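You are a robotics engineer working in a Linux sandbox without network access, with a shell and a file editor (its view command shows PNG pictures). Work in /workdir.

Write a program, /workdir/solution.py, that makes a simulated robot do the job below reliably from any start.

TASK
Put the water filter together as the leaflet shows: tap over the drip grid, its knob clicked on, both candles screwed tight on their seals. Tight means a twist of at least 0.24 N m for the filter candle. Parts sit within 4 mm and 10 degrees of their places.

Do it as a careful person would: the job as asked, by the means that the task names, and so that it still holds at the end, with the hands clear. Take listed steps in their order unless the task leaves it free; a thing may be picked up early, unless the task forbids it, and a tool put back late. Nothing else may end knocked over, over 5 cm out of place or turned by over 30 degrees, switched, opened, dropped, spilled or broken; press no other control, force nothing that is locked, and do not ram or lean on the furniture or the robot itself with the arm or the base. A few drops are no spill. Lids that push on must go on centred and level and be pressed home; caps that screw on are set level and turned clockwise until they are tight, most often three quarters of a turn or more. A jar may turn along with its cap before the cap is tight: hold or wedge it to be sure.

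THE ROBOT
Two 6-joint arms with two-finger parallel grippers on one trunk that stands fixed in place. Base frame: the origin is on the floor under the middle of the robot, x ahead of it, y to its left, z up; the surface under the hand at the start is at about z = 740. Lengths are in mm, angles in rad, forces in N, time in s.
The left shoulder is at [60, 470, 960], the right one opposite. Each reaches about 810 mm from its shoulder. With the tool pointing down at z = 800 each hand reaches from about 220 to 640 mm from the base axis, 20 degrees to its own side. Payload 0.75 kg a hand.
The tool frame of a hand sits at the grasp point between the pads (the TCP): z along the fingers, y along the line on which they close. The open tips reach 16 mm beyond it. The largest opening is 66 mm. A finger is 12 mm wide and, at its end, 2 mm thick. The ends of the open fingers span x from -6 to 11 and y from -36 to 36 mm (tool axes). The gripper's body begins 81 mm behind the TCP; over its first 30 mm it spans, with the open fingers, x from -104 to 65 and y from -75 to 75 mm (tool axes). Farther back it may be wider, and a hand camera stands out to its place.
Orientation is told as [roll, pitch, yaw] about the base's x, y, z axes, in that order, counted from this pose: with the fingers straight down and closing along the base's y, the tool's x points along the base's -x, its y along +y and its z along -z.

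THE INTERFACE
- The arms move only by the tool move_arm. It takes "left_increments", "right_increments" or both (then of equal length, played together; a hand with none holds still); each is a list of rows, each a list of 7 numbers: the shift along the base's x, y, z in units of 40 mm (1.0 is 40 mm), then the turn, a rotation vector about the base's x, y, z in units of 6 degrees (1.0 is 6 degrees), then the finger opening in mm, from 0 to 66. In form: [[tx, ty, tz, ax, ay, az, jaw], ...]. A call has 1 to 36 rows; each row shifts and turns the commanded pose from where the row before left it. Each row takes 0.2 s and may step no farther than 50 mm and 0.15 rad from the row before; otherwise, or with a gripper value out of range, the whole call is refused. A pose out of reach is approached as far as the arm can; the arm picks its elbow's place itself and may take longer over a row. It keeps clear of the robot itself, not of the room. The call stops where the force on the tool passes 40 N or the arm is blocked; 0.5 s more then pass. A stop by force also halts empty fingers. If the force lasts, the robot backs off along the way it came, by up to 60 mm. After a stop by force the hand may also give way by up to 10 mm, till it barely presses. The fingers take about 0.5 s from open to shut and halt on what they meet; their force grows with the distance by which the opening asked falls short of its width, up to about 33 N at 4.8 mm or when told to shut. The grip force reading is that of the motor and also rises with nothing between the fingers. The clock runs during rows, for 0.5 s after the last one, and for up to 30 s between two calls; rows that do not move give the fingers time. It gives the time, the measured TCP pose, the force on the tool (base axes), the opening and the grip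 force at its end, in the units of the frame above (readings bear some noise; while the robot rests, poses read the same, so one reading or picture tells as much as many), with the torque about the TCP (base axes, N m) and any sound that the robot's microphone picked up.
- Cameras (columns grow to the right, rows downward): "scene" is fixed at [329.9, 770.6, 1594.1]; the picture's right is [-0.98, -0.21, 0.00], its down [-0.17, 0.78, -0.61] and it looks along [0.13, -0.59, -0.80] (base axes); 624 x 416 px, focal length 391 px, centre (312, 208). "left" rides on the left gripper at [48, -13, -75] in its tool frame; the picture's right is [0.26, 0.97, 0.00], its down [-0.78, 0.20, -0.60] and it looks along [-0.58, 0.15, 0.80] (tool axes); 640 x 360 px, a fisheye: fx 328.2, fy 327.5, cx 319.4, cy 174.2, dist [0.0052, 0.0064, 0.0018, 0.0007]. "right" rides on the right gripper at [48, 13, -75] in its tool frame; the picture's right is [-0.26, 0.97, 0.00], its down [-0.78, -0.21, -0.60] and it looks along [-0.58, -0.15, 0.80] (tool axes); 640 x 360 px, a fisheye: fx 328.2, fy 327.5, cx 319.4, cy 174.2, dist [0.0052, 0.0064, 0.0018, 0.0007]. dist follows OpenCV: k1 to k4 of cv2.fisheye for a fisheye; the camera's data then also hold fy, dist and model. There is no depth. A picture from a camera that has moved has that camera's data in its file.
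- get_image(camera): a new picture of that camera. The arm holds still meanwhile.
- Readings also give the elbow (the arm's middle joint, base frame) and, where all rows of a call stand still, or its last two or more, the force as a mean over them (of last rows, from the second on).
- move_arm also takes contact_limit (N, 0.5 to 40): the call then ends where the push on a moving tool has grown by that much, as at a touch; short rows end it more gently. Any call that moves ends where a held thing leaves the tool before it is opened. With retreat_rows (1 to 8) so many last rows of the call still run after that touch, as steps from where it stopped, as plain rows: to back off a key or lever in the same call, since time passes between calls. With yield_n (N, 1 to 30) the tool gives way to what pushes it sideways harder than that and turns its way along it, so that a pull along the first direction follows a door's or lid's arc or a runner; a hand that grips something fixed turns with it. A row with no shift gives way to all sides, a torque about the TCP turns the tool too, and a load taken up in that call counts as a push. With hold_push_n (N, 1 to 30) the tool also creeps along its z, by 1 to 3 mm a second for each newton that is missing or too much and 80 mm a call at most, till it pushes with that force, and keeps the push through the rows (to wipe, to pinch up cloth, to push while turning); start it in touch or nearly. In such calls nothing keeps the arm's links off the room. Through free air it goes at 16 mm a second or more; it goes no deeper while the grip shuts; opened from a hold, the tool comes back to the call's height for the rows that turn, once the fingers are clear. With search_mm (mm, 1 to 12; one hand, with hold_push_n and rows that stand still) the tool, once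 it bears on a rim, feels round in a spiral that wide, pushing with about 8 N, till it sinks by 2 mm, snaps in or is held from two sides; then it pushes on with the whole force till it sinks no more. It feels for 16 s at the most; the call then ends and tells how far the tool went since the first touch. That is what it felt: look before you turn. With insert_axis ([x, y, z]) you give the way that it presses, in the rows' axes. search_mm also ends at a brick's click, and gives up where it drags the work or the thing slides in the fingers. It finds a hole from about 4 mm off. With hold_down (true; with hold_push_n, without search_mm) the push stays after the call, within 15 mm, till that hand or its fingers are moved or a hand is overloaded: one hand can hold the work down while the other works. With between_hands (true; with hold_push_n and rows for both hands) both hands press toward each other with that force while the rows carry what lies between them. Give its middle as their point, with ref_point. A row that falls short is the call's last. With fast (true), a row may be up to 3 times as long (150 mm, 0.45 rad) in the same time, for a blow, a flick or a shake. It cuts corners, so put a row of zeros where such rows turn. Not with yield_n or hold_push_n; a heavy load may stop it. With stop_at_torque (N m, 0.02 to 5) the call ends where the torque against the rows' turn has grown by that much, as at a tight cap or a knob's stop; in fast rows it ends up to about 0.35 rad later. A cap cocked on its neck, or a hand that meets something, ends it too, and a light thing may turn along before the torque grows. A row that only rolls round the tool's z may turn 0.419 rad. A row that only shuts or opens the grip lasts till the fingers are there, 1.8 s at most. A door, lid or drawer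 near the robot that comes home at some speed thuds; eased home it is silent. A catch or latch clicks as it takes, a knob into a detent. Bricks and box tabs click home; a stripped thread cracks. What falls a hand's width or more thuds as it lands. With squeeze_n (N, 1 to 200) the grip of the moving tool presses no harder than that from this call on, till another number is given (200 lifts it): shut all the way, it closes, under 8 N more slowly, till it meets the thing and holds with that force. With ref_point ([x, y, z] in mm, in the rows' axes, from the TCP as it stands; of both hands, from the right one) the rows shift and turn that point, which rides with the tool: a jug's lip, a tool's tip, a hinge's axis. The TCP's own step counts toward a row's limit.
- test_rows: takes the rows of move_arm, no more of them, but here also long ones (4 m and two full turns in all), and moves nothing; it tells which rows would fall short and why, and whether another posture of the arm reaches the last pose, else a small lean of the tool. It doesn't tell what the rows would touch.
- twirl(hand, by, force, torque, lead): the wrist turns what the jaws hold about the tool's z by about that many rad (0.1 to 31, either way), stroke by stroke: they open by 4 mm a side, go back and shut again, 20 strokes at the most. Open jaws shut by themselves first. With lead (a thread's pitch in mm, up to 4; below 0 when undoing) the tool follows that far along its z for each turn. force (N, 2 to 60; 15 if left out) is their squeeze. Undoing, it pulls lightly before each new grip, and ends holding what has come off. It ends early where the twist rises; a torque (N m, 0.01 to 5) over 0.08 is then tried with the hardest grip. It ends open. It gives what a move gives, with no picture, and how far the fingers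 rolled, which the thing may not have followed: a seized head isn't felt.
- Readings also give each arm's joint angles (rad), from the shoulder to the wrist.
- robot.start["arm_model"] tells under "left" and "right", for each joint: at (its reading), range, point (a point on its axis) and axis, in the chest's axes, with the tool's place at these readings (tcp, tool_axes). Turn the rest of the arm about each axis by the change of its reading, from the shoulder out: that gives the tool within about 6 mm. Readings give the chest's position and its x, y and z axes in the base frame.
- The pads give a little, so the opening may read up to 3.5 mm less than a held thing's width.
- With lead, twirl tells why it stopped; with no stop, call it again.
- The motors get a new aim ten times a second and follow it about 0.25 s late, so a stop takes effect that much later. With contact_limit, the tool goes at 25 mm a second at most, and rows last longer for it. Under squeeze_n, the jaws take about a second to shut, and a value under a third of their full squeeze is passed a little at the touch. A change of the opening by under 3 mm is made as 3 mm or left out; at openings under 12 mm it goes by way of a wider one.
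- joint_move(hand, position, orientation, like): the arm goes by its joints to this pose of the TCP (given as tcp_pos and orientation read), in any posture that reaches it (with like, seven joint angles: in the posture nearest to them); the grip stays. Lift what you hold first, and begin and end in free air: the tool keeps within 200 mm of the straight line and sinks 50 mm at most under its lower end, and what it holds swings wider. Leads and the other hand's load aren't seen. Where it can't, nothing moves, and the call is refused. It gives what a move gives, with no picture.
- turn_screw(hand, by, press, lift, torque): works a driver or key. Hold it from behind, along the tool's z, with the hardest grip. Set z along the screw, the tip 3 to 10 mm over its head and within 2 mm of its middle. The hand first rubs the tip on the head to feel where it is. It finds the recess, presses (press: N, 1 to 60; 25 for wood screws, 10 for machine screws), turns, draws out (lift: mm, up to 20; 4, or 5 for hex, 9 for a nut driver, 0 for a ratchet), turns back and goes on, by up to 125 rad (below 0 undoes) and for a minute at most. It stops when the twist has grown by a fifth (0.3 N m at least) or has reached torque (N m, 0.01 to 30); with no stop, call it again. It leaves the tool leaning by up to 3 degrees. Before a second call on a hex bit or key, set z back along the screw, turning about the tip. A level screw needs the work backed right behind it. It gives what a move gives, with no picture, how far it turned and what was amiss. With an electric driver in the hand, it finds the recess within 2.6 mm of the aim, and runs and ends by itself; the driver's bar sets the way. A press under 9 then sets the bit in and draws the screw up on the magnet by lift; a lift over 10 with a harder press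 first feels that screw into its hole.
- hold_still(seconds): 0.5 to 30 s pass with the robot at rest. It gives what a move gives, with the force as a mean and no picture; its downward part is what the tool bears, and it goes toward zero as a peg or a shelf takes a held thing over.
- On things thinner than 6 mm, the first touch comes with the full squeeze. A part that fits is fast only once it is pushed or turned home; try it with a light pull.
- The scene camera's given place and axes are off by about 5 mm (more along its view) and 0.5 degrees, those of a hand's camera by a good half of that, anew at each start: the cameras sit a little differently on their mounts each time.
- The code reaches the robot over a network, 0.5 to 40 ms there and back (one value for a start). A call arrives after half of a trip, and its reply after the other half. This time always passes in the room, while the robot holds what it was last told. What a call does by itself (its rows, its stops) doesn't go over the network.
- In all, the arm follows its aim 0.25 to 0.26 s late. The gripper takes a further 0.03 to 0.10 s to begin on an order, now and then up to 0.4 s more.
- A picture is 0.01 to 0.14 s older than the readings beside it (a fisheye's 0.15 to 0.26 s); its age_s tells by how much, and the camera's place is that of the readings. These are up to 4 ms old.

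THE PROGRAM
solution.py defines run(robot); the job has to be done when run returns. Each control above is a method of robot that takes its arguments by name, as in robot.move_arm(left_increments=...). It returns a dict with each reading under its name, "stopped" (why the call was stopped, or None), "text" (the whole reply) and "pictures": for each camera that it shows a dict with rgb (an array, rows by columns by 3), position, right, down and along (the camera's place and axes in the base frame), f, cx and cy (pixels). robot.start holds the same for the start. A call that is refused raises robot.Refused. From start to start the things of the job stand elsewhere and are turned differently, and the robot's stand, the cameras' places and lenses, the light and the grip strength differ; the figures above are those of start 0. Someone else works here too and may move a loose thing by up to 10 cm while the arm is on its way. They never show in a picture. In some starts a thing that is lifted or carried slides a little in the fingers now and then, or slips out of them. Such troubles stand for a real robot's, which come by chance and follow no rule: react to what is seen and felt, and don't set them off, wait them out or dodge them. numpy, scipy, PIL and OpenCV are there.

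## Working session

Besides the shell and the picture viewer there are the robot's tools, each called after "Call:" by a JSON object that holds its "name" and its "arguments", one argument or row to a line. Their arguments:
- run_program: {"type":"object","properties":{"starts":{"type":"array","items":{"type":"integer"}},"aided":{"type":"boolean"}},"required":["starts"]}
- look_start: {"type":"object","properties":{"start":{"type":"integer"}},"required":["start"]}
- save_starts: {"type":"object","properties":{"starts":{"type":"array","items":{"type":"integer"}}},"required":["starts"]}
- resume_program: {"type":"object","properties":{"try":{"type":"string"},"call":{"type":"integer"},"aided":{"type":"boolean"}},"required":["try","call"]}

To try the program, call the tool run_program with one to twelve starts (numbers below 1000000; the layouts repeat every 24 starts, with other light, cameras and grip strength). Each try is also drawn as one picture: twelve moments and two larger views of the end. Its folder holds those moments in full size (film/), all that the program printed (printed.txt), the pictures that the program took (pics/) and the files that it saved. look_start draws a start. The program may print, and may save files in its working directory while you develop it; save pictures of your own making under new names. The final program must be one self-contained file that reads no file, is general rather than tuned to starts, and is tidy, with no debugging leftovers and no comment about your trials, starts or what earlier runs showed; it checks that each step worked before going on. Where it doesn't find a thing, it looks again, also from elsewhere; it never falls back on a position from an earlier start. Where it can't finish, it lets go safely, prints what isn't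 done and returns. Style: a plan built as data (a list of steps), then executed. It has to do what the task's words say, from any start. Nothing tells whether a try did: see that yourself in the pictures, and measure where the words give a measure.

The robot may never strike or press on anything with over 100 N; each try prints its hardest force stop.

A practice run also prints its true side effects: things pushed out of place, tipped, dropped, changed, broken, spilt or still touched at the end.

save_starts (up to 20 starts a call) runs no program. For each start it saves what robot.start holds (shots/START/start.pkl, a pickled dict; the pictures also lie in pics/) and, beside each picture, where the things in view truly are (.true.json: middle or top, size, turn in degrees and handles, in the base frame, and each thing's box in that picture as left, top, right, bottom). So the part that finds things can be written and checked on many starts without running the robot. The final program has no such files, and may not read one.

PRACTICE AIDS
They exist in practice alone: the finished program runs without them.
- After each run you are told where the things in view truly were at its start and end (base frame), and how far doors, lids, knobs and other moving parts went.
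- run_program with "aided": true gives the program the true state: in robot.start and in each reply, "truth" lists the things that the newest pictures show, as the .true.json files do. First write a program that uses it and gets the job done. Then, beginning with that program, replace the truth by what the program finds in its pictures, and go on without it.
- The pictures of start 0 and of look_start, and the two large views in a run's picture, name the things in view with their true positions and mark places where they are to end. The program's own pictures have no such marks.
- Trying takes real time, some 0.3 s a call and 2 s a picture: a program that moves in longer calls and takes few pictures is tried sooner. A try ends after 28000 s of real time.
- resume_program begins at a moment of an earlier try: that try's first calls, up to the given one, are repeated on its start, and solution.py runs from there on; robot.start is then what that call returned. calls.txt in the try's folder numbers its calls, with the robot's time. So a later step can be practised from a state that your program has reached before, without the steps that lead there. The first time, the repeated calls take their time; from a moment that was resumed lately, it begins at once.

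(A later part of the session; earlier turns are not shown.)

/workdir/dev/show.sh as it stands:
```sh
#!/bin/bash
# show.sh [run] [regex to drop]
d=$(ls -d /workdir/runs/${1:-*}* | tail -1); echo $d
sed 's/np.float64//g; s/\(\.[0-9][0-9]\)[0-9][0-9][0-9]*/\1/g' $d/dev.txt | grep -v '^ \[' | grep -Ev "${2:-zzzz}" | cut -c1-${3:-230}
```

Call:
{"name": "run_program", "arguments": {
  "starts": [2,3],
  "aided": true
}}

```text
start 2: the program ran to its end; ended at 420 s after 166 calls; force stops 0; side effects: none; picture: runs/021_start2/film.png
truly, at the start (base frame, mm): filter stand middle [603.0, 88.0, 776.0], turned -102.0 degrees; drip grid middle [388.0, 94.0, 749.0], turned 53.0 degrees; tap tank middle [658.0, 353.0, 799.0], turned -88.0 degrees; stone cage middle [488.0, 316.0, 774.0], turned 90.0 degrees; middle dish middle [406.0, 457.0, 756.0], turned 94.0 degrees; carbon cartridge middle [603.0, 539.0, 765.0], turned 105.0 degrees; candle tank middle [664.0, -157.0, 788.0], turned -90.0 degrees; filter lid middle [450.0, -264.0, 762.0], turned 104.0 degrees; rubber seal middle [376.0, 15.0, 744.0], turned 86.0 degrees; rubber seal middle [345.0, -38.0, 744.0], turned 94.0 degrees; tap knob middle [347.0, 286.0, 749.0], turned 102.0 degrees; filter candle middle [446.0, -100.0, 776.0], turned 86.0 degrees; filter candle middle [626.0, -328.0, 776.0], turned 65.0 degrees
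truly, at the end (base frame, mm): filter stand middle [364.0, -119.0, 776.0], turned -107.0 degrees; drip grid middle [273.0, -92.0, 755.0], turned 61.0 degrees; tap tank middle [658.0, 350.0, 799.0], turned -87.0 degrees; stone cage middle [328.0, 109.0, 774.0], turned 76.0 degrees; middle dish middle [406.0, 457.0, 756.0], turned 94.0 degrees; carbon cartridge middle [603.0, 539.0, 765.0], turned 105.0 degrees; candle tank middle [664.0, -157.0, 788.0], turned -90.0 degrees; filter lid middle [454.0, -350.0, 762.0], turned 104.0 degrees; rubber seal middle [559.0, -262.0, 744.0], turned 73.0 degrees; rubber seal middle [380.0, -486.0, 744.0], turned 61.0 degrees; tap knob middle [347.0, 286.0, 749.0], turned 102.0 degrees; filter candle middle [599.0, -434.0, 776.0], turned 71.0 degrees; filter candle middle [626.0, -328.0, 776.0], turned 65.0 degrees
Trouble in 'set the tap tank on the stand, its tap over the grid': the left hand was stopped (stopped in row 7 (left hand): the held thing left the tool; the commanded pose is now the measured one)
Trouble in 'set the tap tank on the stand, its tap over the grid': the tap tank cannot be brought within reach
Trouble in 'set the tap tank on the stand, its tap over the grid': the tap tank cannot be brought within reach
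Trouble in 'set the tap tank on the stand, its tap over the grid': the tap tank cannot be brought within reach
Trouble in 'set the tap tank on the stand, its tap over the grid': the tap tank cannot be brought within reach
Not done from set the tap tank on the stand, its tap over the grid

start 3: the program ran to its end; ended at 1255 s after 540 calls; force stops 0; side effects: none; picture: runs/021_start3/film.png
truly, at the start (base frame, mm): filter stand middle [625.0, 101.0, 776.0], turned -81.0 degrees; drip grid middle [420.0, 142.0, 749.0], turned 120.0 degrees; tap tank middle [661.0, 354.0, 799.0], turned -92.0 degrees; stone cage middle [465.0, 273.0, 774.0], turned 71.0 degrees; middle dish middle [422.0, 448.0, 756.0], turned 97.0 degrees; carbon cartridge middle [578.0, 526.0, 765.0], turned 108.0 degrees; candle tank middle [649.0, -144.0, 788.0], turned -97.0 degrees; filter lid middle [408.0, -250.0, 762.0], turned 97.0 degrees; rubber seal middle [367.0, 20.0, 744.0], turned 82.0 degrees; rubber seal middle [341.0, -102.0, 744.0], turned 121.0 degrees; tap knob middle [363.0, 221.0, 749.0], turned 84.0 degrees; filter candle middle [477.0, -88.0, 776.0], turned 100.0 degrees; filter candle middle [626.0, -344.0, 776.0], turned 125.0 degrees
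truly, at the end (base frame, mm): filter stand middle [349.0, -134.0, 776.0], turned -81.0 degrees; drip grid middle [256.0, -149.0, 755.0], turned 130.0 degrees; tap tank middle [357.0, -133.0, 861.0], turned -80.0 degrees; stone cage middle [382.0, -128.0, 848.0], turned 71.0 degrees; middle dish middle [382.0, -127.0, 928.0], turned -52.0 degrees; carbon cartridge middle [382.0, -128.0, 909.0], turned 108.0 degrees; candle tank middle [381.0, -127.0, 983.0], turned -77.0 degrees; filter lid middle [453.0, -352.0, 762.0], turned 97.0 degrees; rubber seal middle [372.0, -85.0, 972.0], turned -169.0 degrees; rubber seal middle [483.0, -500.0, 744.0], turned 107.0 degrees; tap knob middle [256.0, -150.0, 859.0], turned 143.0 degrees; filter candle middle [584.0, -447.0, 776.0], turned 86.0 degrees; filter candle middle [626.0, -344.0, 776.0], turned 125.0 degrees
Trouble in 'put a seal on the first stud': the seal 1 is not where it was
Trouble in 'put a seal on the first stud': the seal 1 is not where it was
Trouble in 'put a seal on the first stud': the seal 1 is not where it was
Trouble in 'put a seal on the first stud': the seal 1 cannot be found
Trouble in 'put a seal on the first stud': the seal 1 cannot be found
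Not done from put a seal on the first stud
```

```bash
cd /workdir; head -1 runs/021_start*/dev.txt; tail -qn1 runs/021_start*/dev.txt | cut -c1-50; dev/show.sh 021_start2 'look|mv ' 200 | tail -60;  dev/show.sh 021_start2 zzz 260 | grep -A32 "STEP 3"
```

```text
==> runs/021_start2/dev.txt <==
Sun Dec 27 14:18:42 2026 cpus 2

==> runs/021_start3/dev.txt <==
Sun Dec 27 14:18:43 2026 cpus 2
 659 #166    TRUE filter candle [626.0, -328.0, 77
2095 #540    TRUE filter candle [626.0, -344.0, 77
 163 #36 offered [ 0.3 13.3]
 163 #36 LOWER grid [[ 0.97 -0.26  0.  ]
 165 #37 lowered [0.2 4.6]
 165 #37 LEAVE grid
 173 #40 FAULT grid 0.15 [ 0.4 -0.5] tilt 0.006 yaw -152.9
 173 #40    TRUE filter stand [603.0, 88.0, 776.0] -102.0 0 [740.0, 812.0]
 173 #40    TRUE drip grid [511.0, 108.0, 755.0] 68.0 0 [746.0, 764.0]
 173 #40 === STATE 40 before step 2
 173 #40 STEP 2 draw the stand within reach of both hands clock 
 175 #41 SEEK []
 185 #43 PICK lid Grasp(hand='right', bearing=5.23, side=1, lean=0)
 207 #52 SET_DOWN lid [ 443 -354  740]
 230 #59 PICK cage Grasp(hand='left', bearing=4.18, side=1, lean=0)
 250 #68 SET_DOWN cage [319 107 740]
 277 #75 PICK candle 2 Grasp(hand='right', bearing=5.23, side=1, lean=0)
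 297 #83 SET_DOWN candle 2 [ 588 -434  740]
 328 #89 PICK seal 1 Grasp(hand='right', bearing=5.49, side=1, lean=0.13)
 353 #97 SET_DOWN seal 1 [ 550 -262  740]
 379 #102 PICK seal 2 Grasp(hand='right', bearing=5.49, side=1, lean=-0.13)
 409 #111 SET_DOWN seal 2 [ 370 -487  740]
 444 #119 DRAG Grasp(hand='left', bearing=-2.44, side=1, lean=0.65) [ 375.   -132.04  770.  ]
 481 #131 === STATE 131 before step 3
 481 #131 STEP 3 set the tap tank on the stand, its tap over the grid clock 
 486 #132 SEEK []
 486 #132 INSERT tap tank
 486 #132 PICK tap tank Grasp(hand='left', bearing=3.40, side=1, lean=0.52)
 509 #140    TEXT move_arm stopped in row 7 (left hand): the held thing left the tool; the commanded pose is now the measured one
 509 #140 PRINT Trouble in 'set the tap tank on the stand, its tap over the grid': the left hand was stopped (stopped in row 7 (left hand): the held thing left the tool; the commanded pose is now the 
 509 #140 EMPTY_HANDS
 525 #147 SEEK []
 525 #147 INSERT tap tank
 540 #147 PRINT Trouble in 'set the tap tank on the stand, its tap over the grid': the tap tank cannot be brought within reach
 540 #147 EMPTY_HANDS
 560 #152 SEEK []
 560 #152 INSERT tap tank
 575 #152 PRINT Trouble in 'set the tap tank on the stand, its tap over the grid': the tap tank cannot be brought within reach
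 575 #152 EMPTY_HANDS
 594 #157 SEEK []
 594 #157 INSERT tap tank
 609 #157 PRINT Trouble in 'set the tap tank on the stand, its tap over the grid': the tap tank cannot be brought within reach
 609 #157 EMPTY_HANDS
 626 #162 SEEK []
 626 #162 INSERT tap tank
 640 #162 PRINT Trouble in 'set the tap tank on the stand, its tap over the grid': the tap tank cannot be brought within reach
 640 #162 STAND_DOWN
 640 #162 EMPTY_HANDS
 658 #165 PRINT Not done from set the tap tank on the stand, its tap over the grid
 659 #166    TRUE filter stand [364.0, -119.0, 776.0] -107.0 0 [740.0, 812.0]
 659 #166    TRUE drip grid [273.0, -92.0, 755.0] 61.0 0 [746.0, 764.0]
 659 #166    TRUE tap tank [658.0, 350.0, 799.0] -87.0 0 [740.0, 858.0]
 659 #166    TRUE stone cage [328.0, 109.0, 774.0] 76.0 0 [740.0, 808.0]
 659 #166    TRUE middle dish [406.0, 457.0, 756.0] 94.0 0 [740.0, 772.0]
 659 #166    TRUE carbon cartridge [603.0, 539.0, 765.0] 105.0 0 [740.0, 791.0]
 659 #166    TRUE candle tank [664.0, -157.0, 788.0] -90.0 0 [740.0, 836.0]
 659 #166    TRUE filter lid [454.0, -350.0, 762.0] 104.0 0 [740.0, 785.0]
 659 #166    TRUE rubber seal [559.0, -262.0, 744.0] 73.0 0 [740.0, 749.0]
 659 #166    TRUE rubber seal [380.0, -486.0, 744.0] 61.0 0 [740.0, 749.0]
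 659 #166    TRUE tap knob [347.0, 286.0, 749.0] 102.0 0 [740.0, 757.0]
 659 #166    TRUE filter candle [599.0, -434.0, 776.0] 71.0 0 [740.0, 812.0]
 659 #166    TRUE filter candle [626.0, -328.0, 776.0] 65.0 0 [740.0, 812.0]
 481 #131 STEP 3 set the tap tank on the stand, its tap over the grid clock 
 486 #132   look33 s [0.5 0.1 0.4] [-0.  1.  0.] stand:51/0.68 m0.2 e-11.5,-3.8,0.1; grid:5/0.41 m2.5 e-12.8,-12.3,-0.1
 486 #132 SEEK []
 486 #132 INSERT tap tank
 486 #132 PICK tap tank Grasp(hand='left', bearing=3.40, side=1, lean=0.52)
 492 #133   mv l 27 [600 334 899] err [ 0.3 -0.1 -6.9] [  1  18 -11  -6   6   3] F [ 5 -1 -1] w 21.1  
 495 #134   look34 left [-0.4 -0.4 -1.2] [-1.  6. -0.] tap tank:163/0.58 m1.5 e-10.6,-3.0,0.1; stand:86/0.68 m0.2 e-11.4,-4.1,0.1; grid:18/0.70 m6.1 e-11.7,-6.3,-0.2
 497 #135   mv l 3 [603 334 881] err [-1.1 -0.5 -8.7] [ 1 16 -1  2 -1 -1] F [13  0  0] w 21.1  
 499 #136   mv l 2 [603 334 882] err [0.5 0.4 0. ] [-1 -2  4  2 -7 -7] F [14 -1  2] w 21.1  
 502 #137   mv l 5 [603 334 854] err [-3.   1.1 -7.5] [ 0  7 11 -4 -5  2] F [-11   1  -4] w 21.1  
 503 #138   mv l 2 [603 334 855] err [ 0.8 -0.6  1.2] [ 1 -3  3  2 -7  1] F [12  0 -1] w 21.1  
 509 #140    TEXT move_arm stopped in row 7 (left hand): the held thing left the tool; the commanded pose is now the measured one
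 509 #140   mv l 4 [603 333 879] err [ 1.5 -1.   8.9] [  1 -15  -1   4  -1 -13] F [-2  1 -2] w 0.0  stopped in row 7 (left hand): the held thing left the tool; the commanded pose is now the measured one
 509 #140 PRINT Trouble in 'set the tap tank on the stand, its tap over the grid': the left hand was stopped (stopped in row 7 (left hand): the held thing left the tool; the commanded pose is now the measured one)
 509 #140 EMPTY_HANDS
 514 #142   mv l 9 [604 331 958] err [-1.4 -0.5 -1.6] [-1  2  2  5  6 -4] F [-4  0 -1] w 10.0  
 519 #143   mv l 13 [ 341  471 1010] err [-1.  -0.5  1.1] [-2 -8  4  5 -2 -2] F [1 0 3] w 10.0  
 522 #145   mv r 1 [ 342 -472 1009] err [-0.4  0.1 -1.6] [ 2  5  1 -2  2  2] F [ 1 -1 -3] w 41.9  
 525 #147   look35 s [0.8 0.1 1. ] [0. 1. 0.] tap tank:95/0.50 m6.4 e-12.1,-1.5,-0.0; stand:79/0.63 m0.1 e-11.4,-4.0,0.0; grid:9/0.67 m1.0 e-11.4,-5.3,-0.2
 525 #147 SEEK []
 525 #147 INSERT tap tank
 540 #147 PRINT Trouble in 'set the tap tank on the stand, its tap over the grid': the tap tank cannot be brought within reach
 540 #147 EMPTY_HANDS
 554 #148   mv l 1 [ 341  471 1009] err [ 0.5  0.4 -1.5] [-1  7 -2 -1  2  0] F [ 2  1 -1] w 10.0  
 556 #150   mv r 1 [ 341 -472 1009] err [-1.6 -1.2 -0.1] [-2 -5  5 -3  1  0] F [-7 -1 -6] w 41.9  
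 560 #152   look36 s [0.4 0.  0.5] [0. 1. 0.] stand:79/0.63 m0.1 e-11.4,-3.9,0.0; grid:9/0.64 m0.4 e-11.3,-4.9,-0.2
 560 #152 SEEK []
 560 #152 INSERT tap tank
 575 #152 PRINT Trouble in 'set the tap tank on the stand, its tap over the grid': the tap tank cannot be brought within reach
 575 #152 EMPTY_HANDS
 588 #153   mv l 1 [ 342  471 1010] err [-1.2  0.2 -1. ] [ 1 -2  5 -3 -1  1] F [-3  0 -3] w 10.0  
 591 #155   mv r 1 [ 342 -472 1009] err [ 0.5  0.3 -1.2] [ 2  5 -1 -1  0  2] F [4 1 0] w 41.9  
 594 #157   look37 s [0.2 0.  0.3] [0. 0. 0.] stand:79/0.63 m0.0 e-11.4,-3.9,0.0; grid:9/0.64 m0.2 e-11.3,-4.7,-0.2
```

```bash
cd /workdir; dev/show.sh 021_start3 'look|mv ' 200 | tail -120
```

```text
 999 #259 PICK cartridge Grasp(hand='left', bearing=3.66, side=1, lean=0.65)
1049 #273 offered [ 0.6 48. ]
1049 #273 LOWER cartridge [[ 1.  0.  0.]
1055 #274 lowered [ 1.5 11.8]
1055 #274 LEAVE cartridge
1062 #277 FAULT cartridge 0.27 [ 1.2 -0.2] tilt 0.009 yaw 170.0
1062 #277    TRUE middle dish [384.0, -129.0, 928.0] -52.0 0 [912.0, 944.0]
1062 #277    TRUE carbon cartridge [384.0, -130.0, 909.0] 108.0 0 [884.0, 935.0]
1062 #277 === STATE 277 before step 8
1062 #277 STEP 8 set the candle tank on the dish clock 
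1066 #278 SEEK []
1066 #278 INSERT candle tank
1072 #280 PICK candle tank Grasp(hand='right', bearing=2.87, side=-1, lean=0.26)
1117 #294 offered [ 0.5 11.7]
1117 #294 LOWER candle tank [[-0.22 -0.97  0.  ]
1134 #296 lowered [1.3 0.6]
1134 #296 LEAVE candle tank
1145 #300 FAULT candle tank 0.32 [ 1.5 -0.3] tilt 0.002 yaw -86.9
1145 #300    TRUE middle dish [383.0, -129.0, 928.0] -52.0 0 [912.0, 944.0]
1145 #300    TRUE candle tank [383.0, -129.0, 983.0] -77.0 0 [935.0, 1031.0]
1145 #300 === STATE 300 before step 9
1145 #300 STEP 9 put a seal on the first stud clock 
1149 #301 SEEK []
1149 #301 INSERT seal 1
1149 #301 PICK seal 1 Grasp(hand='right', bearing=4.97, side=1, lean=0)
1204 #317 offered [ 2.  32.8]
1204 #317 LOWER seal 1 [[-0.5  -0.87  0.  ]
1211 #318 lowered [ 1.9 15.7]
1211 #318 LEAVE seal 1
1223 #321 FAULT seal 1 1.96 [ 1.5 15. ] tilt 0.011 yaw -69.4
1223 #321    TRUE candle tank [382.0, -127.0, 983.0] -77.0 0 [935.0, 1031.0]
1223 #321    TRUE rubber seal [372.0, -86.0, 971.0] -152.0 19 [961.0, 981.0]
1223 #321 INSERT seal 1
1224 #321 PICK seal 1 Grasp(hand='right', bearing=0.0, side=1, lean=0.13)
1283 #337 offered [ 0.5 33.5]
1283 #337 LOWER seal 1 [[-0.27 -0.96  0.  ]
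1289 #338 lowered [ 2.2 18.6]
1289 #338 LEAVE seal 1
1299 #341 FAULT seal 1 1.37 [ 2.5 10.5] tilt 0.004 yaw -84.7
1299 #341    TRUE candle tank [381.0, -127.0, 983.0] -77.0 0 [935.0, 1031.0]
1299 #341    TRUE rubber seal [372.0, -85.0, 972.0] -169.0 25 [958.0, 986.0]
1299 #341 INSERT seal 1
1299 #341 PICK seal 1 Grasp(hand='right', bearing=0.0, side=1, lean=0.13)
1305 #343 PRINT Trouble in 'put a seal on the first stud': the seal 1 is not where it was
1305 #343 EMPTY_HANDS
1323 #350 SEEK ['seal 1']
1337 #353 SEARCH 2 1s ['seal'] seal 0.36 [ 271. -299.] -0.00
1337 #353 INSERT seal 1
1337 #353 PICK seal 1 Grasp(hand='right', bearing=4.97, side=1, lean=-0.13)
1348 #355 PRINT Trouble in 'put a seal on the first stud': the seal 1 is not where it was
1348 #355 EMPTY_HANDS
1365 #362 SEEK ['seal 1']
1378 #365 SEARCH 2 1s ['seal'] 
1395 #370 SEARCH 4 1s ['seal'] 
1408 #373 SEARCH 6 1s ['seal'] 
1422 #376 SEARCH 7 2s ['seal'] 
1444 #381 SEARCH 7 1s ['seal'] 
1461 #384 SEARCH 7 1s ['seal'] seal 0.39 [ 271. -296.] 0.00
1461 #384 INSERT seal 1
1462 #384 PICK seal 1 Grasp(hand='right', bearing=4.97, side=1, lean=-0.13)
1476 #386 PRINT Trouble in 'put a seal on the first stud': the seal 1 is not where it was
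1476 #386 EMPTY_HANDS
1494 #393 SEEK ['seal 1']
1508 #396 SEARCH 2 1s ['seal'] 
1525 #401 SEARCH 4 1s ['seal'] 
1535 #404 SEARCH 6 1s ['seal'] 
1547 #407 SEARCH 7 2s ['seal'] 
1568 #412 SEARCH 7 1s ['seal'] 
1584 #415 SEARCH 7 1s ['seal'] 
1598 #418 SEARCH 7 2s ['seal'] 
1613 #423 SEARCH 7 2s ['seal'] 
1624 #426 SEARCH 7 2s ['seal'] 
1636 #429 SEARCH 7 1s ['seal'] 
1652 #432 SEARCH 7 1s ['seal'] 
1668 #435 SEARCH 7 1s ['seal'] 
1680 #438 SEARCH 7 1s ['seal'] 
1698 #443 SEARCH 7 2s ['seal'] 
1709 #446 SEARCH 7 1s ['seal'] 
1721 #449 SEARCH 7 1s ['seal'] 
1745 #455 SEARCH 7 1s ['seal'] 
1765 #459 SEARCH 7 1s ['seal'] 
1780 #462 SEARCH 7 2s ['seal'] 
1780 #462 PRINT Trouble in 'put a seal on the first stud': the seal 1 cannot be found
1780 #462 EMPTY_HANDS
1797 #469 SEEK ['seal 1']
1808 #472 SEARCH 2 1s ['seal'] 
1819 #475 SEARCH 4 1s ['seal'] 
1831 #478 SEARCH 6 1s ['seal'] 
1851 #483 SEARCH 7 1s ['seal'] 
1868 #486 SEARCH 7 1s ['seal'] 
1880 #489 SEARCH 7 1s ['seal'] 
1896 #494 SEARCH 7 2s ['seal'] 
1909 #497 SEARCH 7 2s ['seal'] 
1921 #500 SEARCH 7 1s ['seal'] 
1937 #503 SEARCH 7 1s ['seal'] 
1955 #506 SEARCH 7 1s ['seal'] 
1968 #509 SEARCH 7 1s ['seal'] 
1990 #514 SEARCH 7 1s ['seal'] 
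2003 #517 SEARCH 7 1s ['seal'] 
2019 #520 SEARCH 7 1s ['seal'] 
2048 #526 SEARCH 7 1s ['seal'] 
2065 #530 SEARCH 7 1s ['seal'] 
2079 #533 SEARCH 7 2s ['seal'] 
2079 #533 PRINT Trouble in 'put a seal on the first stud': the seal 1 cannot be found
2079 #533 STAND_DOWN
2079 #533 EMPTY_HANDS
2093 #539 PRINT Not done from put a seal on the first stud
2095 #540    TRUE filter stand [349.0, -134.0, 776.0] -81.0 0 [740.0, 812.0]
2095 #540    TRUE drip grid [256.0, -149.0, 755.0] 130.0 0 [746.0, 764.0]
2095 #540    TRUE tap tank [357.0, -133.0, 861.0] -80.0 0 [802.0, 920.0]
2095 #540    TRUE stone cage [382.0, -128.0, 848.0] 71.0 0 [814.0, 882.0]
2095 #540    TRUE middle dish [382.0, -127.0, 928.0] -52.0 0 [912.0, 944.0]
2095 #540    TRUE carbon cartridge [382.0, -128.0, 909.0] 108.0 0 [884.0, 935.0]
2095 #540    TRUE candle tank [381.0, -127.0, 983.0] -77.0 0 [935.0, 1031.0]
2095 #540    TRUE filter lid [453.0, -352.0, 762.0] 97.0 0 [740.0, 785.0]
2095 #540    TRUE rubber seal [372.0, -85.0, 972.0] -169.0 25 [958.0, 986.0]
2095 #540    TRUE rubber seal [483.0, -500.0, 744.0] 107.0 0 [740.0, 749.0]
2095 #540    TRUE tap knob [256.0, -150.0, 859.0] 143.0 0 [850.0, 868.0]
2095 #540    TRUE filter candle [584.0, -447.0, 776.0] 86.0 0 [740.0, 812.0]
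2095 #540    TRUE filter candle [626.0, -344.0, 776.0] 125.0 0 [740.0, 812.0]
```

```bash
cd /workdir; dev/show.sh 021_start3 'zzz' 330 | sed -n '/STEP 3/,/STEP 6/p' | cut -c1-300
```

```text
 589 #143 STEP 3 set the tap tank on the stand, its tap over the grid clock 
 594 #144   look36 s [0.4 0.1 0.1] [-0.  1. -0.] stand:71/0.65 m0.3 e-1.5,-0.1,-0.0; grid:6/0.82 m0.4 e-0.3,-0.3,-0.2
 594 #144 SEEK []
 594 #144 INSERT tap tank
 594 #144 PICK tap tank Grasp(hand='left', bearing=2.87, side=1, lean=0.52)
 604 #146   mv l 35 [602 375 896] err [ 0.4  0.6 -1.5] [ 0  2 -1 -4 -3  1] F [-21   0  -4] w 20.9  
 608 #147   look37 left [-0.2 -0.4 -1.5] [-3.  6.  1.] tap tank:177/0.42 m1.3 e-2.1,0.9,0.1; stand:46/0.66 m0.6 e-2.0,0.2,0.0; candle 1:22/0.26 m0.0 e-1.9,0.8,0.0
 611 #148   mv l 4 [604 374 877] err [ 1.   0.5 -0.4] [ -1   8 -14  -1   8   5] F [-20   0  -3] w 20.9  
 614 #149   mv l 5 [604 374 850] err [-1.3  0.7 -1.1] [ -1  -7  17  -1 -11  -7] F [10  0  0] w 20.9  
 615 #150   mv l 1 [603 374 851] err [-1.7  0.9 -1.2] [-1 -2  8 -2  0  1] F [ 0 -1 -1] w 20.9  
 617 #151   mv l 1 [603 374 851] err [0.6 0.1 0.1] [-1  2 -4  1  1  1] F [ 7  0 -1] w 20.9  
 622 #153   mv l 4 [604 375 873] err [-0.1 -0.4 -6.5] [ 0 15 -5  4  0 -3] F [29  1 -5] w 3.2  
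 626 #154   look38 left [ 0.2 -0.   0.4] [-2. -1.  0.] tap tank*:166/0.52 m4.3 e-1.7,0.4,0.0 t0.9/1
 645 #156   mv l 37 [ 295 -126  945] err [-1.2 -1.5  2.5] [ 3 -3 -2 -1 -4 -4] F [  8 -20   2] w 3.2  
 649 #157   look39 left [-0.6 -0.5  0.9] [-3. -1. -1.] tap tank*:178/0.55 m0.9 e-1.7,-0.7,-0.3 t0.8/1; stand:97/0.31 m0.1 e-2.0,0.2,0.0
 653 #158   mv l 4 [ 295 -125  930] err [1.3 1.2 3.2] [-3 -8  5  3  0 -1] F [ 0  0 -3] w 3.2  
 657 #159   look40 left [0.9 0.2 0.7] [-2. -2.  1.] tap tank*:179/0.55 m0.4 e-1.1,-0.9,0.4; stand:137/0.32 m0.0 e-2.0,0.2,0.0
 660 #160   mv l 2 [ 295 -125  927] err [ 0.6 -0.4  2. ] [ 1 -3  0 -4 -3  4] F [-2  5 -6] w 3.2  
 662 #161   mv l 1 [ 295 -126  927] err [-0.4 -0.1  2.5] [ 0  0 -9  0 11 -3] F [-4  9 -6] w 3.2  
 665 #162   mv l 1 [ 295 -125  927] err [ 0.6 -0.4  1.8] [ 0 -1 -5 -4  2  8] F [-4  9 -7] w 3.2  
 667 #163   mv l 1 [ 295 -125  927] err [ 0.7 -0.9  1.1] [ 1  0 -2 -3 -4  1] F [-8 17 -8] w 3.2  
 667 #163 offered [ 1.9 15.6]
 667 #163 LOWER tap tank [[-0.99  0.17  0.  ]
 672 #164   mv l 4 [ 295 -125  913] err [-0.6 -0.5  0.4] [-1 -3  7  8 -9 -5] F [ 3 -8 11] w 3.1 push 
 679 #165   mv l 18 [ 294 -125  913] err [ 0.2 -1.6  0.3] [  0   6 -11   4   4  -6] F [  9 -16  -3] w 3.1 push 
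 679 #165 lowered [2.4 0.3]
 679 #165 LEAVE tap tank
 683 #167   mv l 6 [ 294 -127  959] err [-1.   0.4 -6.7] [ 0  8  5  5 -1 -7] F [  4 -10   0] w 11.1  
 687 #168   mv l 8 [ 308  -44 1011] err [ 0.7 -0.  -4.8] [-3 10 -3  7  4 -3] F [-3  8 -6] w 66.0  
 690 #169   look41 left [ 0.5 -0.4  0.5] [-3. -2.  1.] tap tank:378/0.57 m2.3 e-1.2,1.2,0.2; stand:231/0.47 m0.9 e-1.8,1.1,0.1
 690 #169 FAULT tap tank 0.20 [0.9 0.3] tilt 0.003 yaw -0.0
 690 #169    TRUE filter stand [349.0, -134.0, 776.0] -81.0 0 [740.0, 812.0]
 690 #169    TRUE tap tank [356.0, -134.0, 861.0] -80.0 0 [802.0, 920.0]
 690 #169 === STATE 169 before step 4
 690 #169 STEP 4 click the knob on the tap clock 
 694 #170   look42 s [-0.3 -0.1 -0.4] [ 0. -1. -0.] tap tank:90/0.49 m0.5 e-1.3,0.7,-0.1; stand:86/0.62 m0.2 e-1.9,1.0,0.1
 694 #170 SEEK []
 694 #170 INSERT knob
 694 #170 PICK knob Grasp(hand='left', bearing=2.61, side=1, lean=0.39)
 698 #171   mv l 14 [361 222 796] err [-2.3 -0.8  1.2] [ 6 -5  2 -7  3  7] F [-10   4   0] w 44.0  
 701 #172   look43 left [-0.  -0.6  0. ] [-1. -2.  0.] stand:116/0.56 m0.1 e-2.0,0.9,0.1; knob:84/0.72 m1.4 e-1.4,1.9,-0.1; candle tank:19/0.34 m0.0 e-2.4,1.2,-0.0; grid:13/0.71 m0.9 e-0.8,0.6,-0.1; tap tank:11/0.25 m0.1 e-1.4,0.7,-0.0
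 703 #173   mv l 4 [363 223 776] err [-0.5  0.9 -2.2] [-3  7 -2  2  4  0] F [ 5 -4 -3] w 44.0  
 705 #174   mv l 1 [363 223 776] err [-1.4 -0.4  0.5] [ 3 -3  2 -2  1  4] F [ 4 -2 -3] w 44.0  
 706 #175   mv l 4 [363 224 758] err [ 1.1  0.6 -1.1] [-2  3 -2  0 -3  2] F [ 7 -2 -4] w 44.0  
 707 #176   mv l 1 [363 223 759] err [0.4 0.1 0.4] [-1 -1  1  2 -1  0] F [-3  0 -2] w 44.0  
 711 #178   mv l 4 [363 224 781] err [-1.9  1.5 -0.4] [ 0 -1  5 -3  3 -6] F [ 0 -1 -2] w 24.8  
 715 #179   look44 left [-0.4 -0.3 -0.2] [ 1.  1. -1.] stand:73/0.62 m0.1 e-2.1,0.9,0.1; knob*:61/0.69 m1.9 e-0.1,2.8,0.6 t0.9/0; grid:11/0.75 m0.4 e-1.1,0.8,-0.2; tap tank:7/0.28 m0.0 e-1.4,0.7,-0.1
 731 #181   mv l 39 [ 255 -154  900] err [-0.2 -1.   3.1] [-2 -1 -8 10  3 -4] F [  3 -14   3] w 24.8  
 735 #182   look45 left [ 1.  -0.1  0.8] [-2. -2.  1.] stand:211/0.41 m0.1 e-2.2,0.9,0.1; tap tank:165/0.54 m0.3 e-1.2,0.9,-0.2; knob*:61/0.68 m0.9 e-3.0,3.4,2.1 t0.8/1
 738 #183   mv l 4 [ 254 -156  884] err [-2.  -0.2 -1.6] [  2  -5  15   5 -12  -4] F [  3 -12   2] w 24.8  
 741 #184   look46 left [-0.5  0.  -0.9] [ 2.  1. -1.] stand:215/0.37 m0.0 e-2.2,0.9,0.1; tap tank:132/0.44 m0.1 e-1.2,1.0,-0.2; knob*:61/0.65 m0.1 e-3.0,4.2,0.8 t0.3/1; grid:20/0.51 m0.3 e-1.5,0.9,-0.2
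 744 #185   mv l 1 [ 255 -155  884] err [-1.2  0.2  0.7] [ 2 -5  8 -2 -3  4] F [ 1 -5  0] w 24.8  
 745 #186   mv l 1 [ 255 -155  884] err [ 0.2  0.5 -1. ] [ 1  3 -4 -3  5  0] F [-5 22 -6] w 24.8  
 747 #187   mv l 1 [ 255 -156  884] err [-0.6 -0.   0.1] [ 0  3 -7  2  6  2] F [ 1 -5  0] w 24.8  
 749 #188   mv l 1 [ 255 -156  884] err [ 0.  -1.  -0.5] [ 0  3 -3  2 -3  0] F [-2 -1 -1] w 24.8  
 749 #188 offered [ 1.1 13.5]
 749 #188 LOWER knob [[ 0.5  -0.87  0.  ]
 752 #189   mv l 4 [ 255 -156  870] err [-2.7 -2.8  8. ] [  5 -13   4  -1  -8  -4] F [  3 -25  16] w 24.8 push 
 760 #190   mv l 18 [ 255 -155  869] err [ 0.9 -2.7 10.5] [ -1  -6 -19   4   8  -7] F [  8 -30   6] w 24.8 push 
 760 #190 lowered [ 2.9 10. ]
 762 #191   mv l 3 [ 256 -158  895] err [ 1.7 -1.6  4.5] [ -3   4 -21   3   8  -8] F [ 1 -6  2] w 24.8  
 765 #192   mv l 3 [ 254 -153  899] err [2.6 0.  2.9] [-3  0 -9 -1  4  0] F [ 2 -5  2] w 24.8  
 768 #193   look47 left [ 0.  -0.1  0. ] [-0. -0. -0.] stand:214/0.38 m0.3 e-2.3,0.7,0.1; tap tank:168/0.60 m0.6 e-1.2,1.4,-0.2; knob*:61/0.69 m0.2 e-3.6,2.7,0.8 t0.3/2
 772 #194   mv l 4 [ 255 -157  885] err [-0.6  1.3 -4.2] [ 0 -2 17  0 -8 -5] F [  6 -22   2] w 24.8  
 775 #195   look48 left [-0.  -0.5  1.3] [-5. -1. -1.] stand:215/0.39 m0.2 e-2.4,0.9,0.2; tap tank:136/0.46 m0.2 e-1.3,1.6,-0.2; knob*:60/0.66 m0.0 e-4.0,2.5,2.4 t0.0/2; grid:18/0.31 m0.5 e-2.7,0.4,-0.1
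 778 #196   mv l 1 [ 255 -156  882] err [-1.2  2.  -3.9] [ 0 -6 22  4 -8 -4] F [  3 -15   1] w 24.8  
 781 #197   mv l 2 [ 255 -156  882] err [-0.7  3.3 -8.9] [-1  9  8  1  6  1] F [  8 -29   0] w 24.8  
 784 #198   mv l 3 [ 255 -156  883] err [ 0.7 -0.4  1.7] [ 0  0 -5 -2  2  1] F [  5 -18   3] w 24.8  
 786 #199   mv l 1 [ 255 -156  882] err [ 0.1  0.6 -1. ] [ 0  0  2 -1  0  2] F [  4 -15   1] w 24.8  
 786 #199 offered [ 0.7 13. ]
 786 #199 LOWER knob [[ 0.5  -0.87  0.  ]
 789 #200   mv l 4 [ 255 -156  868] err [-1.1 -0.6  2. ] [ 2 -2 -3  0  2  0] F [-5 14  5] w 24.8 push 
 797 #201   mv l 18 [ 255 -156  868] err [-1.2  1.5  3.8] [  1 -19  25  -1  -9  -2] F [  8 -32   3] w 24.8 push 
 797 #201 lowered [1.8 3.6]
 797 #201 STEADY tap tank right 0.18
 807 #202   mv r 15 [ 469 -130  960] err [0.4 1.2 2.9] [  2   3 -14  -2   8   3] F [13 11  6] w 21.9  
 810 #203   look49 right [ 0.2 -0.8 -0.7] [-1.  1. -1.] stand:136/0.46 m0.7 e-2.3,1.6,0.2; tap tank:111/0.43 m1.6 e-2.4,0.8,-0.1
 814 #204   mv r 4 [ 468 -127  940] err [ 1.  -0.8  1.7] [-1 -2 -1 -3  0  1] F [-1 -1 -2] w 21.9  
 817 #205   mv r 5 [ 468 -127  913] err [-0.4 -0.2  1.2] [-1 -3  1  2  1  1] F [0 1 1] w 21.9  
 824 #207   mv r 1 [ 468 -128  914] err [ 0.2 -0.3 -0.2] [  0   0   0  -3   0 -12] F [ 8  6 17] w 2.7 push 
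 827 #208    TEXT move_arm heard: snap
 827 #208   mv l 1 [ 254 -155  872] err [-0.3  3.2 -1.8] [-1 -7 17  2  1 -1] F [-1  6 20] w 24.8 push 
 827 #208 LEAVE knob
 835 #210   mv l 6 [ 253 -147  916] err [-0.6  0.5 -8.9] [  0   7  13   0 -11  -3] F [ 1 -5 -2] w 33.8  
 839 #212   mv r 7 [ 468 -128  961] err [ 1.4 -0.1 -2.8] [ 0 10 -8 -4  3  1] F [14 12  4] w 12.8  
 842 #213   look50 left [ 0.3  0.1 -0.1] [ 0. -0.  1.] stand:236/0.37 m0.6 e-2.7,1.2,0.2; tap tank:167/0.40 m0.9 e-1.6,0.6,-0.1; knob:80/0.68 m0.7 e-2.1,2.2,-0.2; grid:9/0.47 m1.0 e-2.9,-0.8,-0.1
 846 #214   look51 right [ 0.3 -0.4  0.2] [ 1. -1. -0.] stand:153/0.47 m0.2 e-2.6,1.4,0.3; tap tank:97/0.49 m0.5 e-1.9,0.9,-0.0; knob:10/0.29 m0.2 e-2.2,2.3,-0.0
 846 #214 === STATE 214 before step 5
 846 #214 STEP 5 set the stone cage in the tap tank clock 
 849 #215   look52 s [ 0.1  0.1 -0.1] [-0.  0. -0.] tap tank:94/0.42 m0.1 e-1.9,0.8,-0.0; stand:91/0.60 m0.1 e-2.5,1.3,0.3; knob:10/0.67 m0.1 e-2.1,2.3,-0.0; grid:7/0.83 m0.2 e-2.8,-0.5,-0.0
 849 #215 SEEK []
 849 #215 INSERT cage
 856 #216   mv l 30 [ 332  470 1010] err [0.8 0.7 4.5] [ -1  -5 -11  -2   8  -3] F [-10   1  -5] w 33.8  
 857 #217 PICK cage Grasp(hand='right', bearing=5.49, side=1, lean=0.26)
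 861 #218   mv r 21 [331  79 848] err [-0.2 -0.1 -0.1] [ 1 -3  6 -3 -5  1] F [ 6 16  1] w 31.6  
 864 #219   look53 right [-0.9  0.1  0.9] [ 1.  1. -1.] cage:103/0.62 m1.5 e-3.3,0.7,-0.1; stand:60/0.59 m0.2 e-2.4,1.4,0.3
 865 #220   mv r 4 [331  78 826] err [0.7 0.2 1.7] [-1 -2 -2  2  1 -2] F [ 6 16  2] w 31.6  
 867 #221   mv r 6 [331  77 797] err [0.7 0.1 1.2] [-1  0 -5  2  6 -7] F [0 0 0] w 31.6  
 872 #223   mv r 4 [332  79 822] err [-2.  -3.  -9.1] [ 0 10  9  3 -1  2] F [ 0  0 -4] w 12.9  
 875 #224   look54 right [-0.7  0.2 -0.1] [ 0. -0.  1.] cage*:125/0.72 m0.8 e-3.7,0.5,-1.5 t0.7/1; stand:33/0.39 m0.1 e-2.3,1.4,0.3
 885 #225   mv r 32 [ 385 -129  916] err [ 0.  -1.6 -2.3] [-2  2  5 -2 -2  2] F [-4 -5 -5] w 12.9  
 889 #226   look55 right [ 0.5  0.4 -0.2] [ 3. -1. -1.] cage*:153/0.64 m0.4 e-1.4,1.2,0.0; tap tank:140/0.39 m0.3 e-2.0,1.0,0.1; stand:138/0.55 m0.2 e-2.5,1.5,0.4
 892 #227   mv r 3 [ 384 -129  901] err [ 0.7  0.2 -0. ] [-1  1 -1  1 -1 -1] F [ 0 -1 -2] w 12.9  
 896 #228   look56 right [-0.5 -0.1 -1.1] [-2.  2.  1.] cage*:154/0.69 m0.0 e-2.4,1.7,-0.3; stand:148/0.55 m0.1 e-2.5,1.5,0.4; tap tank:96/0.43 m0.1 e-2.1,1.1,0.1
 896 #228 offered [ 0.2 26.8]
 896 #228 LOWER cage [[ 1.  0.  0.]
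 901 #229   mv r 7 [ 384 -129  875] err [-0.7  0.5 -0.4] [ 2  0  2  0 -3 -1] F [2 2 5] w 12.9 push 
 901 #229 lowered [0.9 0.6]
 901 #229 LEAVE cage
 905 #231   mv r 10 [ 383 -127  956] err [-0.6 -0.3 -2.2] [ 1  0  7  0 -7  1] F [ 0 -2 -3] w 21.9  
 908 #232   look57 right [0.2 0.1 0.3] [ 1. -1.  0.] stand:195/0.61 m0.5 e-2.4,1.0,0.4; tap tank:174/0.56 m0.2 e-2.3,1.2,0.1; cage:79/0.77 m1.4 e-1.8,1.4,-1.1 t1.6/0
 908 #232 FAULT cage 0.61 [ 0.8 -1. ] tilt 0.027 yaw 169.9
 908 #232    TRUE tap tank [357.0, -132.0, 861.0] -80.0 0 [802.0, 920.0]
 908 #232    TRUE stone cage [382.0, -127.0, 848.0] 72.0 0 [814.0, 882.0]
 908 #232 === STATE 232 before step 6
 908 #232 STEP 6 set the middle dish on the tap tank clock 
```

```bash
cd /workdir; dev/show.sh 021_start3 'zzz' 330 | sed -n '/STEP 9/,/EMPTY/p' | cut -c1-330; ls runs/021_start3/pics | tail -3; sed -n 136,142p runs/021_start2/calls.txt
```

```text
1145 #300 STEP 9 put a seal on the first stud clock 
1149 #301   look76 s [-0.1  0.   0. ] [ 0. -0. -0.] candle tank:110/0.59 m0.1 e-1.4,0.7,0.3; dish:79/0.60 m0.2 e-2.7,1.2,-0.2; stand:54/0.54 m0.5 e-1.6,1.0,0.4; tap tank:29/0.54 m0.6 e-1.5,1.1,0.0; cartridge:15/0.10 m0.2 e-2.6,0.1,-0.1; cage:14/0.48 m0.5 e-1.8,0.7,-0.1; knob:13/0.72 m0.6 e-1.3,0.4,0.1; grid:11/0.68 m0.4 e-2.0,-0
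1149 #301 SEEK []
1149 #301 INSERT seal 1
1149 #301 PICK seal 1 Grasp(hand='right', bearing=4.97, side=1, lean=0)
1155 #302   mv r 28 [ 368 -483  790] err [ 0.1 -0.2  0.4] [ 0  1 -4 -2  8  3] F [ 2  0 -3] w 51.7  
1158 #303   look77 right [-0.3  0.6 -0.3] [0. 2. 1.] 
1160 #304   mv r 4 [ 369 -485  771] err [-0.8  0.1 -0.3] [0 1 0 0 3 2] F [-1  0 -3] w 51.7  
1162 #305   mv r 3 [ 369 -485  759] err [0.6 0.8 0.9] [ 2 -3 -1  3  2  3] F [ 6  0 -1] w 51.7  
1167 #307   mv r 4 [ 370 -484  782] err [ 0.4  2.  -0.8] [ 6  1  2  1 -8 -3] F [ 7  0 -2] w 31.3  
1170 #308   look78 right [-0.6 -0.1 -0.1] [ 0.  3. -0.] seal 1*:136/0.68 m1.7 e-1.0,0.9,-1.3
1187 #310   mv r 43 [ 373  -88 1019] err [ 0.   3.1 -4.5] [ 5 10 -2 -2 -7 -3] F [ 0  0 -2] w 31.3  
1190 #311   look79 right [ 0.2 -0.2 -0.4] [-1.  0. -1.] seal 1*:135/0.64 m1.1 e-2.2,2.3,-2.5; dish:131/0.46 m0.1 e-2.6,1.3,-0.1; candle tank:101/0.54 m0.5 e-1.9,0.9,0.4; cartridge:25/0.29 m0.1 e-2.6,0.2,-0.0
1193 #312   mv r 3 [ 372  -88 1005] err [ 0.3  0.6 -0.7] [-1  5 -7  4  4  0] F [-7 -7 -7] w 31.3  
1196 #313   look80 right [ 0.3 -0.2  0.1] [ 1. -1. -1.] seal 1*:135/0.66 m0.2 e-1.8,2.6,-3.0 t0.8/1; dish:124/0.49 m0.0 e-2.6,1.3,-0.1; candle tank:63/0.57 m0.2 e-2.0,1.0,0.4; cartridge:33/0.16 m0.2 e-2.6,0.4,-0.0
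1199 #314   mv r 1 [ 372  -88 1003] err [-0.1 -0.9  1.3] [-2 -4  2  2  1  0] F [-4 -6 -5] w 31.3  
1201 #315   mv r 1 [ 372  -88 1003] err [-0.7  0.5  1.1] [ 1 -4  3  3 -4  1] F [11 13  7] w 31.3  
1203 #316   mv r 1 [ 372  -88 1003] err [-0.7  0.1 -0.4] [ 1 -1  2  2 -1  2] F [-5 -5 -4] w 31.3  
1204 #317   mv r 1 [ 372  -88 1003] err [ 0.2  1.9 -1.3] [  2  -1   6   1 -14   3] F [12 14  7] w 31.3  
1204 #317 offered [ 2.  32.8]
1204 #317 LOWER seal 1 [[-0.5  -0.87  0.  ]
1211 #318   mv r 5 [372 -88 983] err [0.8 1.5 1.7] [ 2 -2 -3 -4 -6  3] F [ 5  4 12] w 32.6 push 
1211 #318 lowered [ 1.9 15.7]
1211 #318 LEAVE seal 1
1220 #320   mv r 10 [ 373  -85 1065] err [0.  1.9 0.4] [ 3  2 -5 -1 -3  2] F [13 17 11] w 41.7  
1223 #321   look81 right [ 0.  -0.2  0.4] [ 1. -1. -0.] dish:179/0.45 m0.9 e-2.6,1.2,-0.1; candle tank:143/0.49 m1.7 e-1.6,0.6,0.3; seal 1:95/0.56 m15.3 e-1.8,1.8,-4.5 t0.6/19; cartridge:12/0.24 m0.9 e-2.5,1.3,-0.1
1223 #321 FAULT seal 1 1.96 [ 1.5 15. ] tilt 0.011 yaw -69.4
1223 #321    TRUE candle tank [382.0, -127.0, 983.0] -77.0 0 [935.0, 1031.0]
1223 #321    TRUE rubber seal [372.0, -86.0, 971.0] -152.0 19 [961.0, 981.0]
1223 #321 INSERT seal 1
1224 #321 PICK seal 1 Grasp(hand='right', bearing=0.0, side=1, lean=0.13)
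1227 #322   mv r 6 [ 372  -87 1013] err [ 0.   1.1 -1.1] [ 2  1  1 -2 -6  0] F [6 6 2] w 51.7  
1230 #323   look82 right [ 0.2 -0.1 -0.3] [-0. -0. -0.] dish:169/0.46 m0.3 e-2.6,1.4,-0.1; seal 1:127/0.39 m1.8 e-2.1,2.6,-2.9 t1.3/19; candle tank:106/0.57 m0.5 e-1.8,1.1,0.4; cartridge:24/0.42 m0.4 e-2.5,1.7,-0.0
1232 #324   mv r 4 [371 -86 995] err [0.4 0.  4.7] [  0  -2 -13  -2  12   5] F [-4 -4 -2] w 51.7  
1234 #325   mv r 2 [372 -86 995] err [ 0.6  1.  -1.3] [ 1  7 -7 -1  3 -1] F [-5 -6 -6] w 51.7  
1241 #326   mv r 3 [372 -86 982] err [ 1.1 -1.6  4.5] [ -2 -13   6  -4  -6   3] F [ 1 -2  2] w 51.7  
1247 #327   mv r 2 [372 -85 983] err [ 1.2 -0.8  0.7] [-1 -2  2 -4 -3  1] F [4 2 2] w 51.7  
1251 #328   mv r 1 [372 -85 983] err [1.1 0.1 0.3] [-1  2 -5 -1  2  0] F [5 4 3] w 51.7  
1259 #330   mv r 4 [ 372  -85 1006] err [-2.  -0.  -5.2] [ 2  3 13  4 -6  2] F [5 4 1] w 34.0  
1262 #331   look83 right [ 0.6 -0.6  0.3] [-0. -2. -1.] seal 1*:142/0.26 m2.2 e-1.7,0.7,-4.2 t1.8/17; dish:133/0.41 m0.4 e-1.9,0.8,-0.1; candle tank:62/0.59 m0.5 e-1.0,1.5,0.4; cartridge:32/0.41 m0.6 e-1.9,1.1,-0.0
1263 #331   look84 right [ 0.1 -0.   0. ] [ 0. -0. -0.] seal 1*:131/0.67 m3.5 e-1.8,0.2,-1.1 t15.4/17; dish:131/0.43 m0.0 e-1.8,0.8,-0.1; candle tank:64/0.61 m0.2 e-1.0,1.6,0.3; cartridge:32/0.46 m0.1 e-1.9,1.1,0.0
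1268 #332   mv r 8 [ 373  -87 1016] err [-1.8 -0.5 -4.3] [ 2  3  7 -2  0 -1] F [ 0  0 -4] w 33.8  
1271 #333   look85 right [-0.5  0.2  0.2] [-0.  1.  1.] dish:148/0.45 m0.3 e-1.5,0.7,-0.1; seal 1*:130/0.70 m0.3 e-2.2,1.0,-0.2 t0.9/3; candle tank:108/0.32 m0.3 e-0.7,1.5,0.3; cartridge:31/0.36 m0.2 e-1.7,1.1,-0.0
1274 #334   mv r 3 [ 375  -88 1001] err [-2.2 -0.1  0.2] [ 3 -6  8  0 -3  5] F [3 2 0] w 33.8  
1278 #335   look86 right [-0.   0.1  0.2] [ 1. -1.  0.] dish:146/0.48 m0.0 e-1.5,0.7,-0.1; seal 1*:128/0.71 m0.1 e-2.6,1.0,-0.2 t0.2/2; candle tank:88/0.35 m0.0 e-0.7,1.5,0.4; cartridge:39/0.35 m0.0 e-1.7,1.1,-0.0
1281 #336   mv r 1 [375 -88 999] err [-0.1  1.4 -0.4] [ 1  4 -3  3  0 -2] F [-4 -4 -6] w 33.8  
1283 #337   mv r 1 [ 375  -87 1000] err [ 0.1  0.4 -0.5] [ 1  3 -3 -2  2 -1] F [-5 -6 -5] w 33.8  
1283 #337 offered [ 0.5 33.5]
1283 #337 LOWER seal 1 [[-0.27 -0.96  0.  ]
1289 #338   mv r 6 [375 -88 979] err [-0.3  1.9  4.6] [-1 -5 -5 11  1  4] F [ 5  5 12] w 33.7 push 
1289 #338 lowered [ 2.2 18.6]
1289 #338 LEAVE seal 1
1295 #340   mv r 10 [ 375  -86 1065] err [0.9 0.2 2.2] [ -1   2 -10   1   7  -3] F [ 0  0 -1] w 41.5  
1299 #341   look87 right [ 0.2 -0.2  0.3] [ 1. -1. -1.] dish:142/0.58 m1.4 e-2.2,1.9,-0.1; candle tank:133/0.73 m1.6 e-1.6,2.8,0.4; seal 1:30/0.46 m10.7 e-0.2,3.5,-10.0 t0.3/25
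1299 #341 FAULT seal 1 1.37 [ 2.5 10.5] tilt 0.004 yaw -84.7
1299 #341    TRUE candle tank [381.0, -127.0, 983.0] -77.0 0 [935.0, 1031.0]
1299 #341    TRUE rubber seal [372.0, -85.0, 972.0] -169.0 25 [958.0, 986.0]
1299 #341 INSERT seal 1
1299 #341 PICK seal 1 Grasp(hand='right', bearing=0.0, side=1, lean=0.13)
1302 #342   mv r 8 [ 373  -84 1009] err [0.  0.1 0.4] [-1  1 -3  3  2  0] F [2 1 0] w 51.5  
1305 #343   look88 right [0.1 0.1 0. ] [ 1. -1. -0.] dish:167/0.48 m0.2 e-2.3,1.8,-0.1; candle tank:105/0.64 m0.2 e-1.8,2.8,0.4; seal 1:113/0.31 m3.2 e0.7,6.5,-10.4 t0.5/25; cartridge:23/0.49 m0.2 e-2.5,2.2,-0.0
1305 #343 PRINT Trouble in 'put a seal on the first stud': the seal 1 is not where it was
1305 #343 EMPTY_HANDS
573_scene.png
580_scene.json
580_scene.png
136 322.9 s move_arm
137 325.1 s move_arm
138 326.6 s move_arm
139 328.2 s move_arm
140 330.1 s move_arm
141 332.0 s move_arm
142 335.0 s move_arm
```

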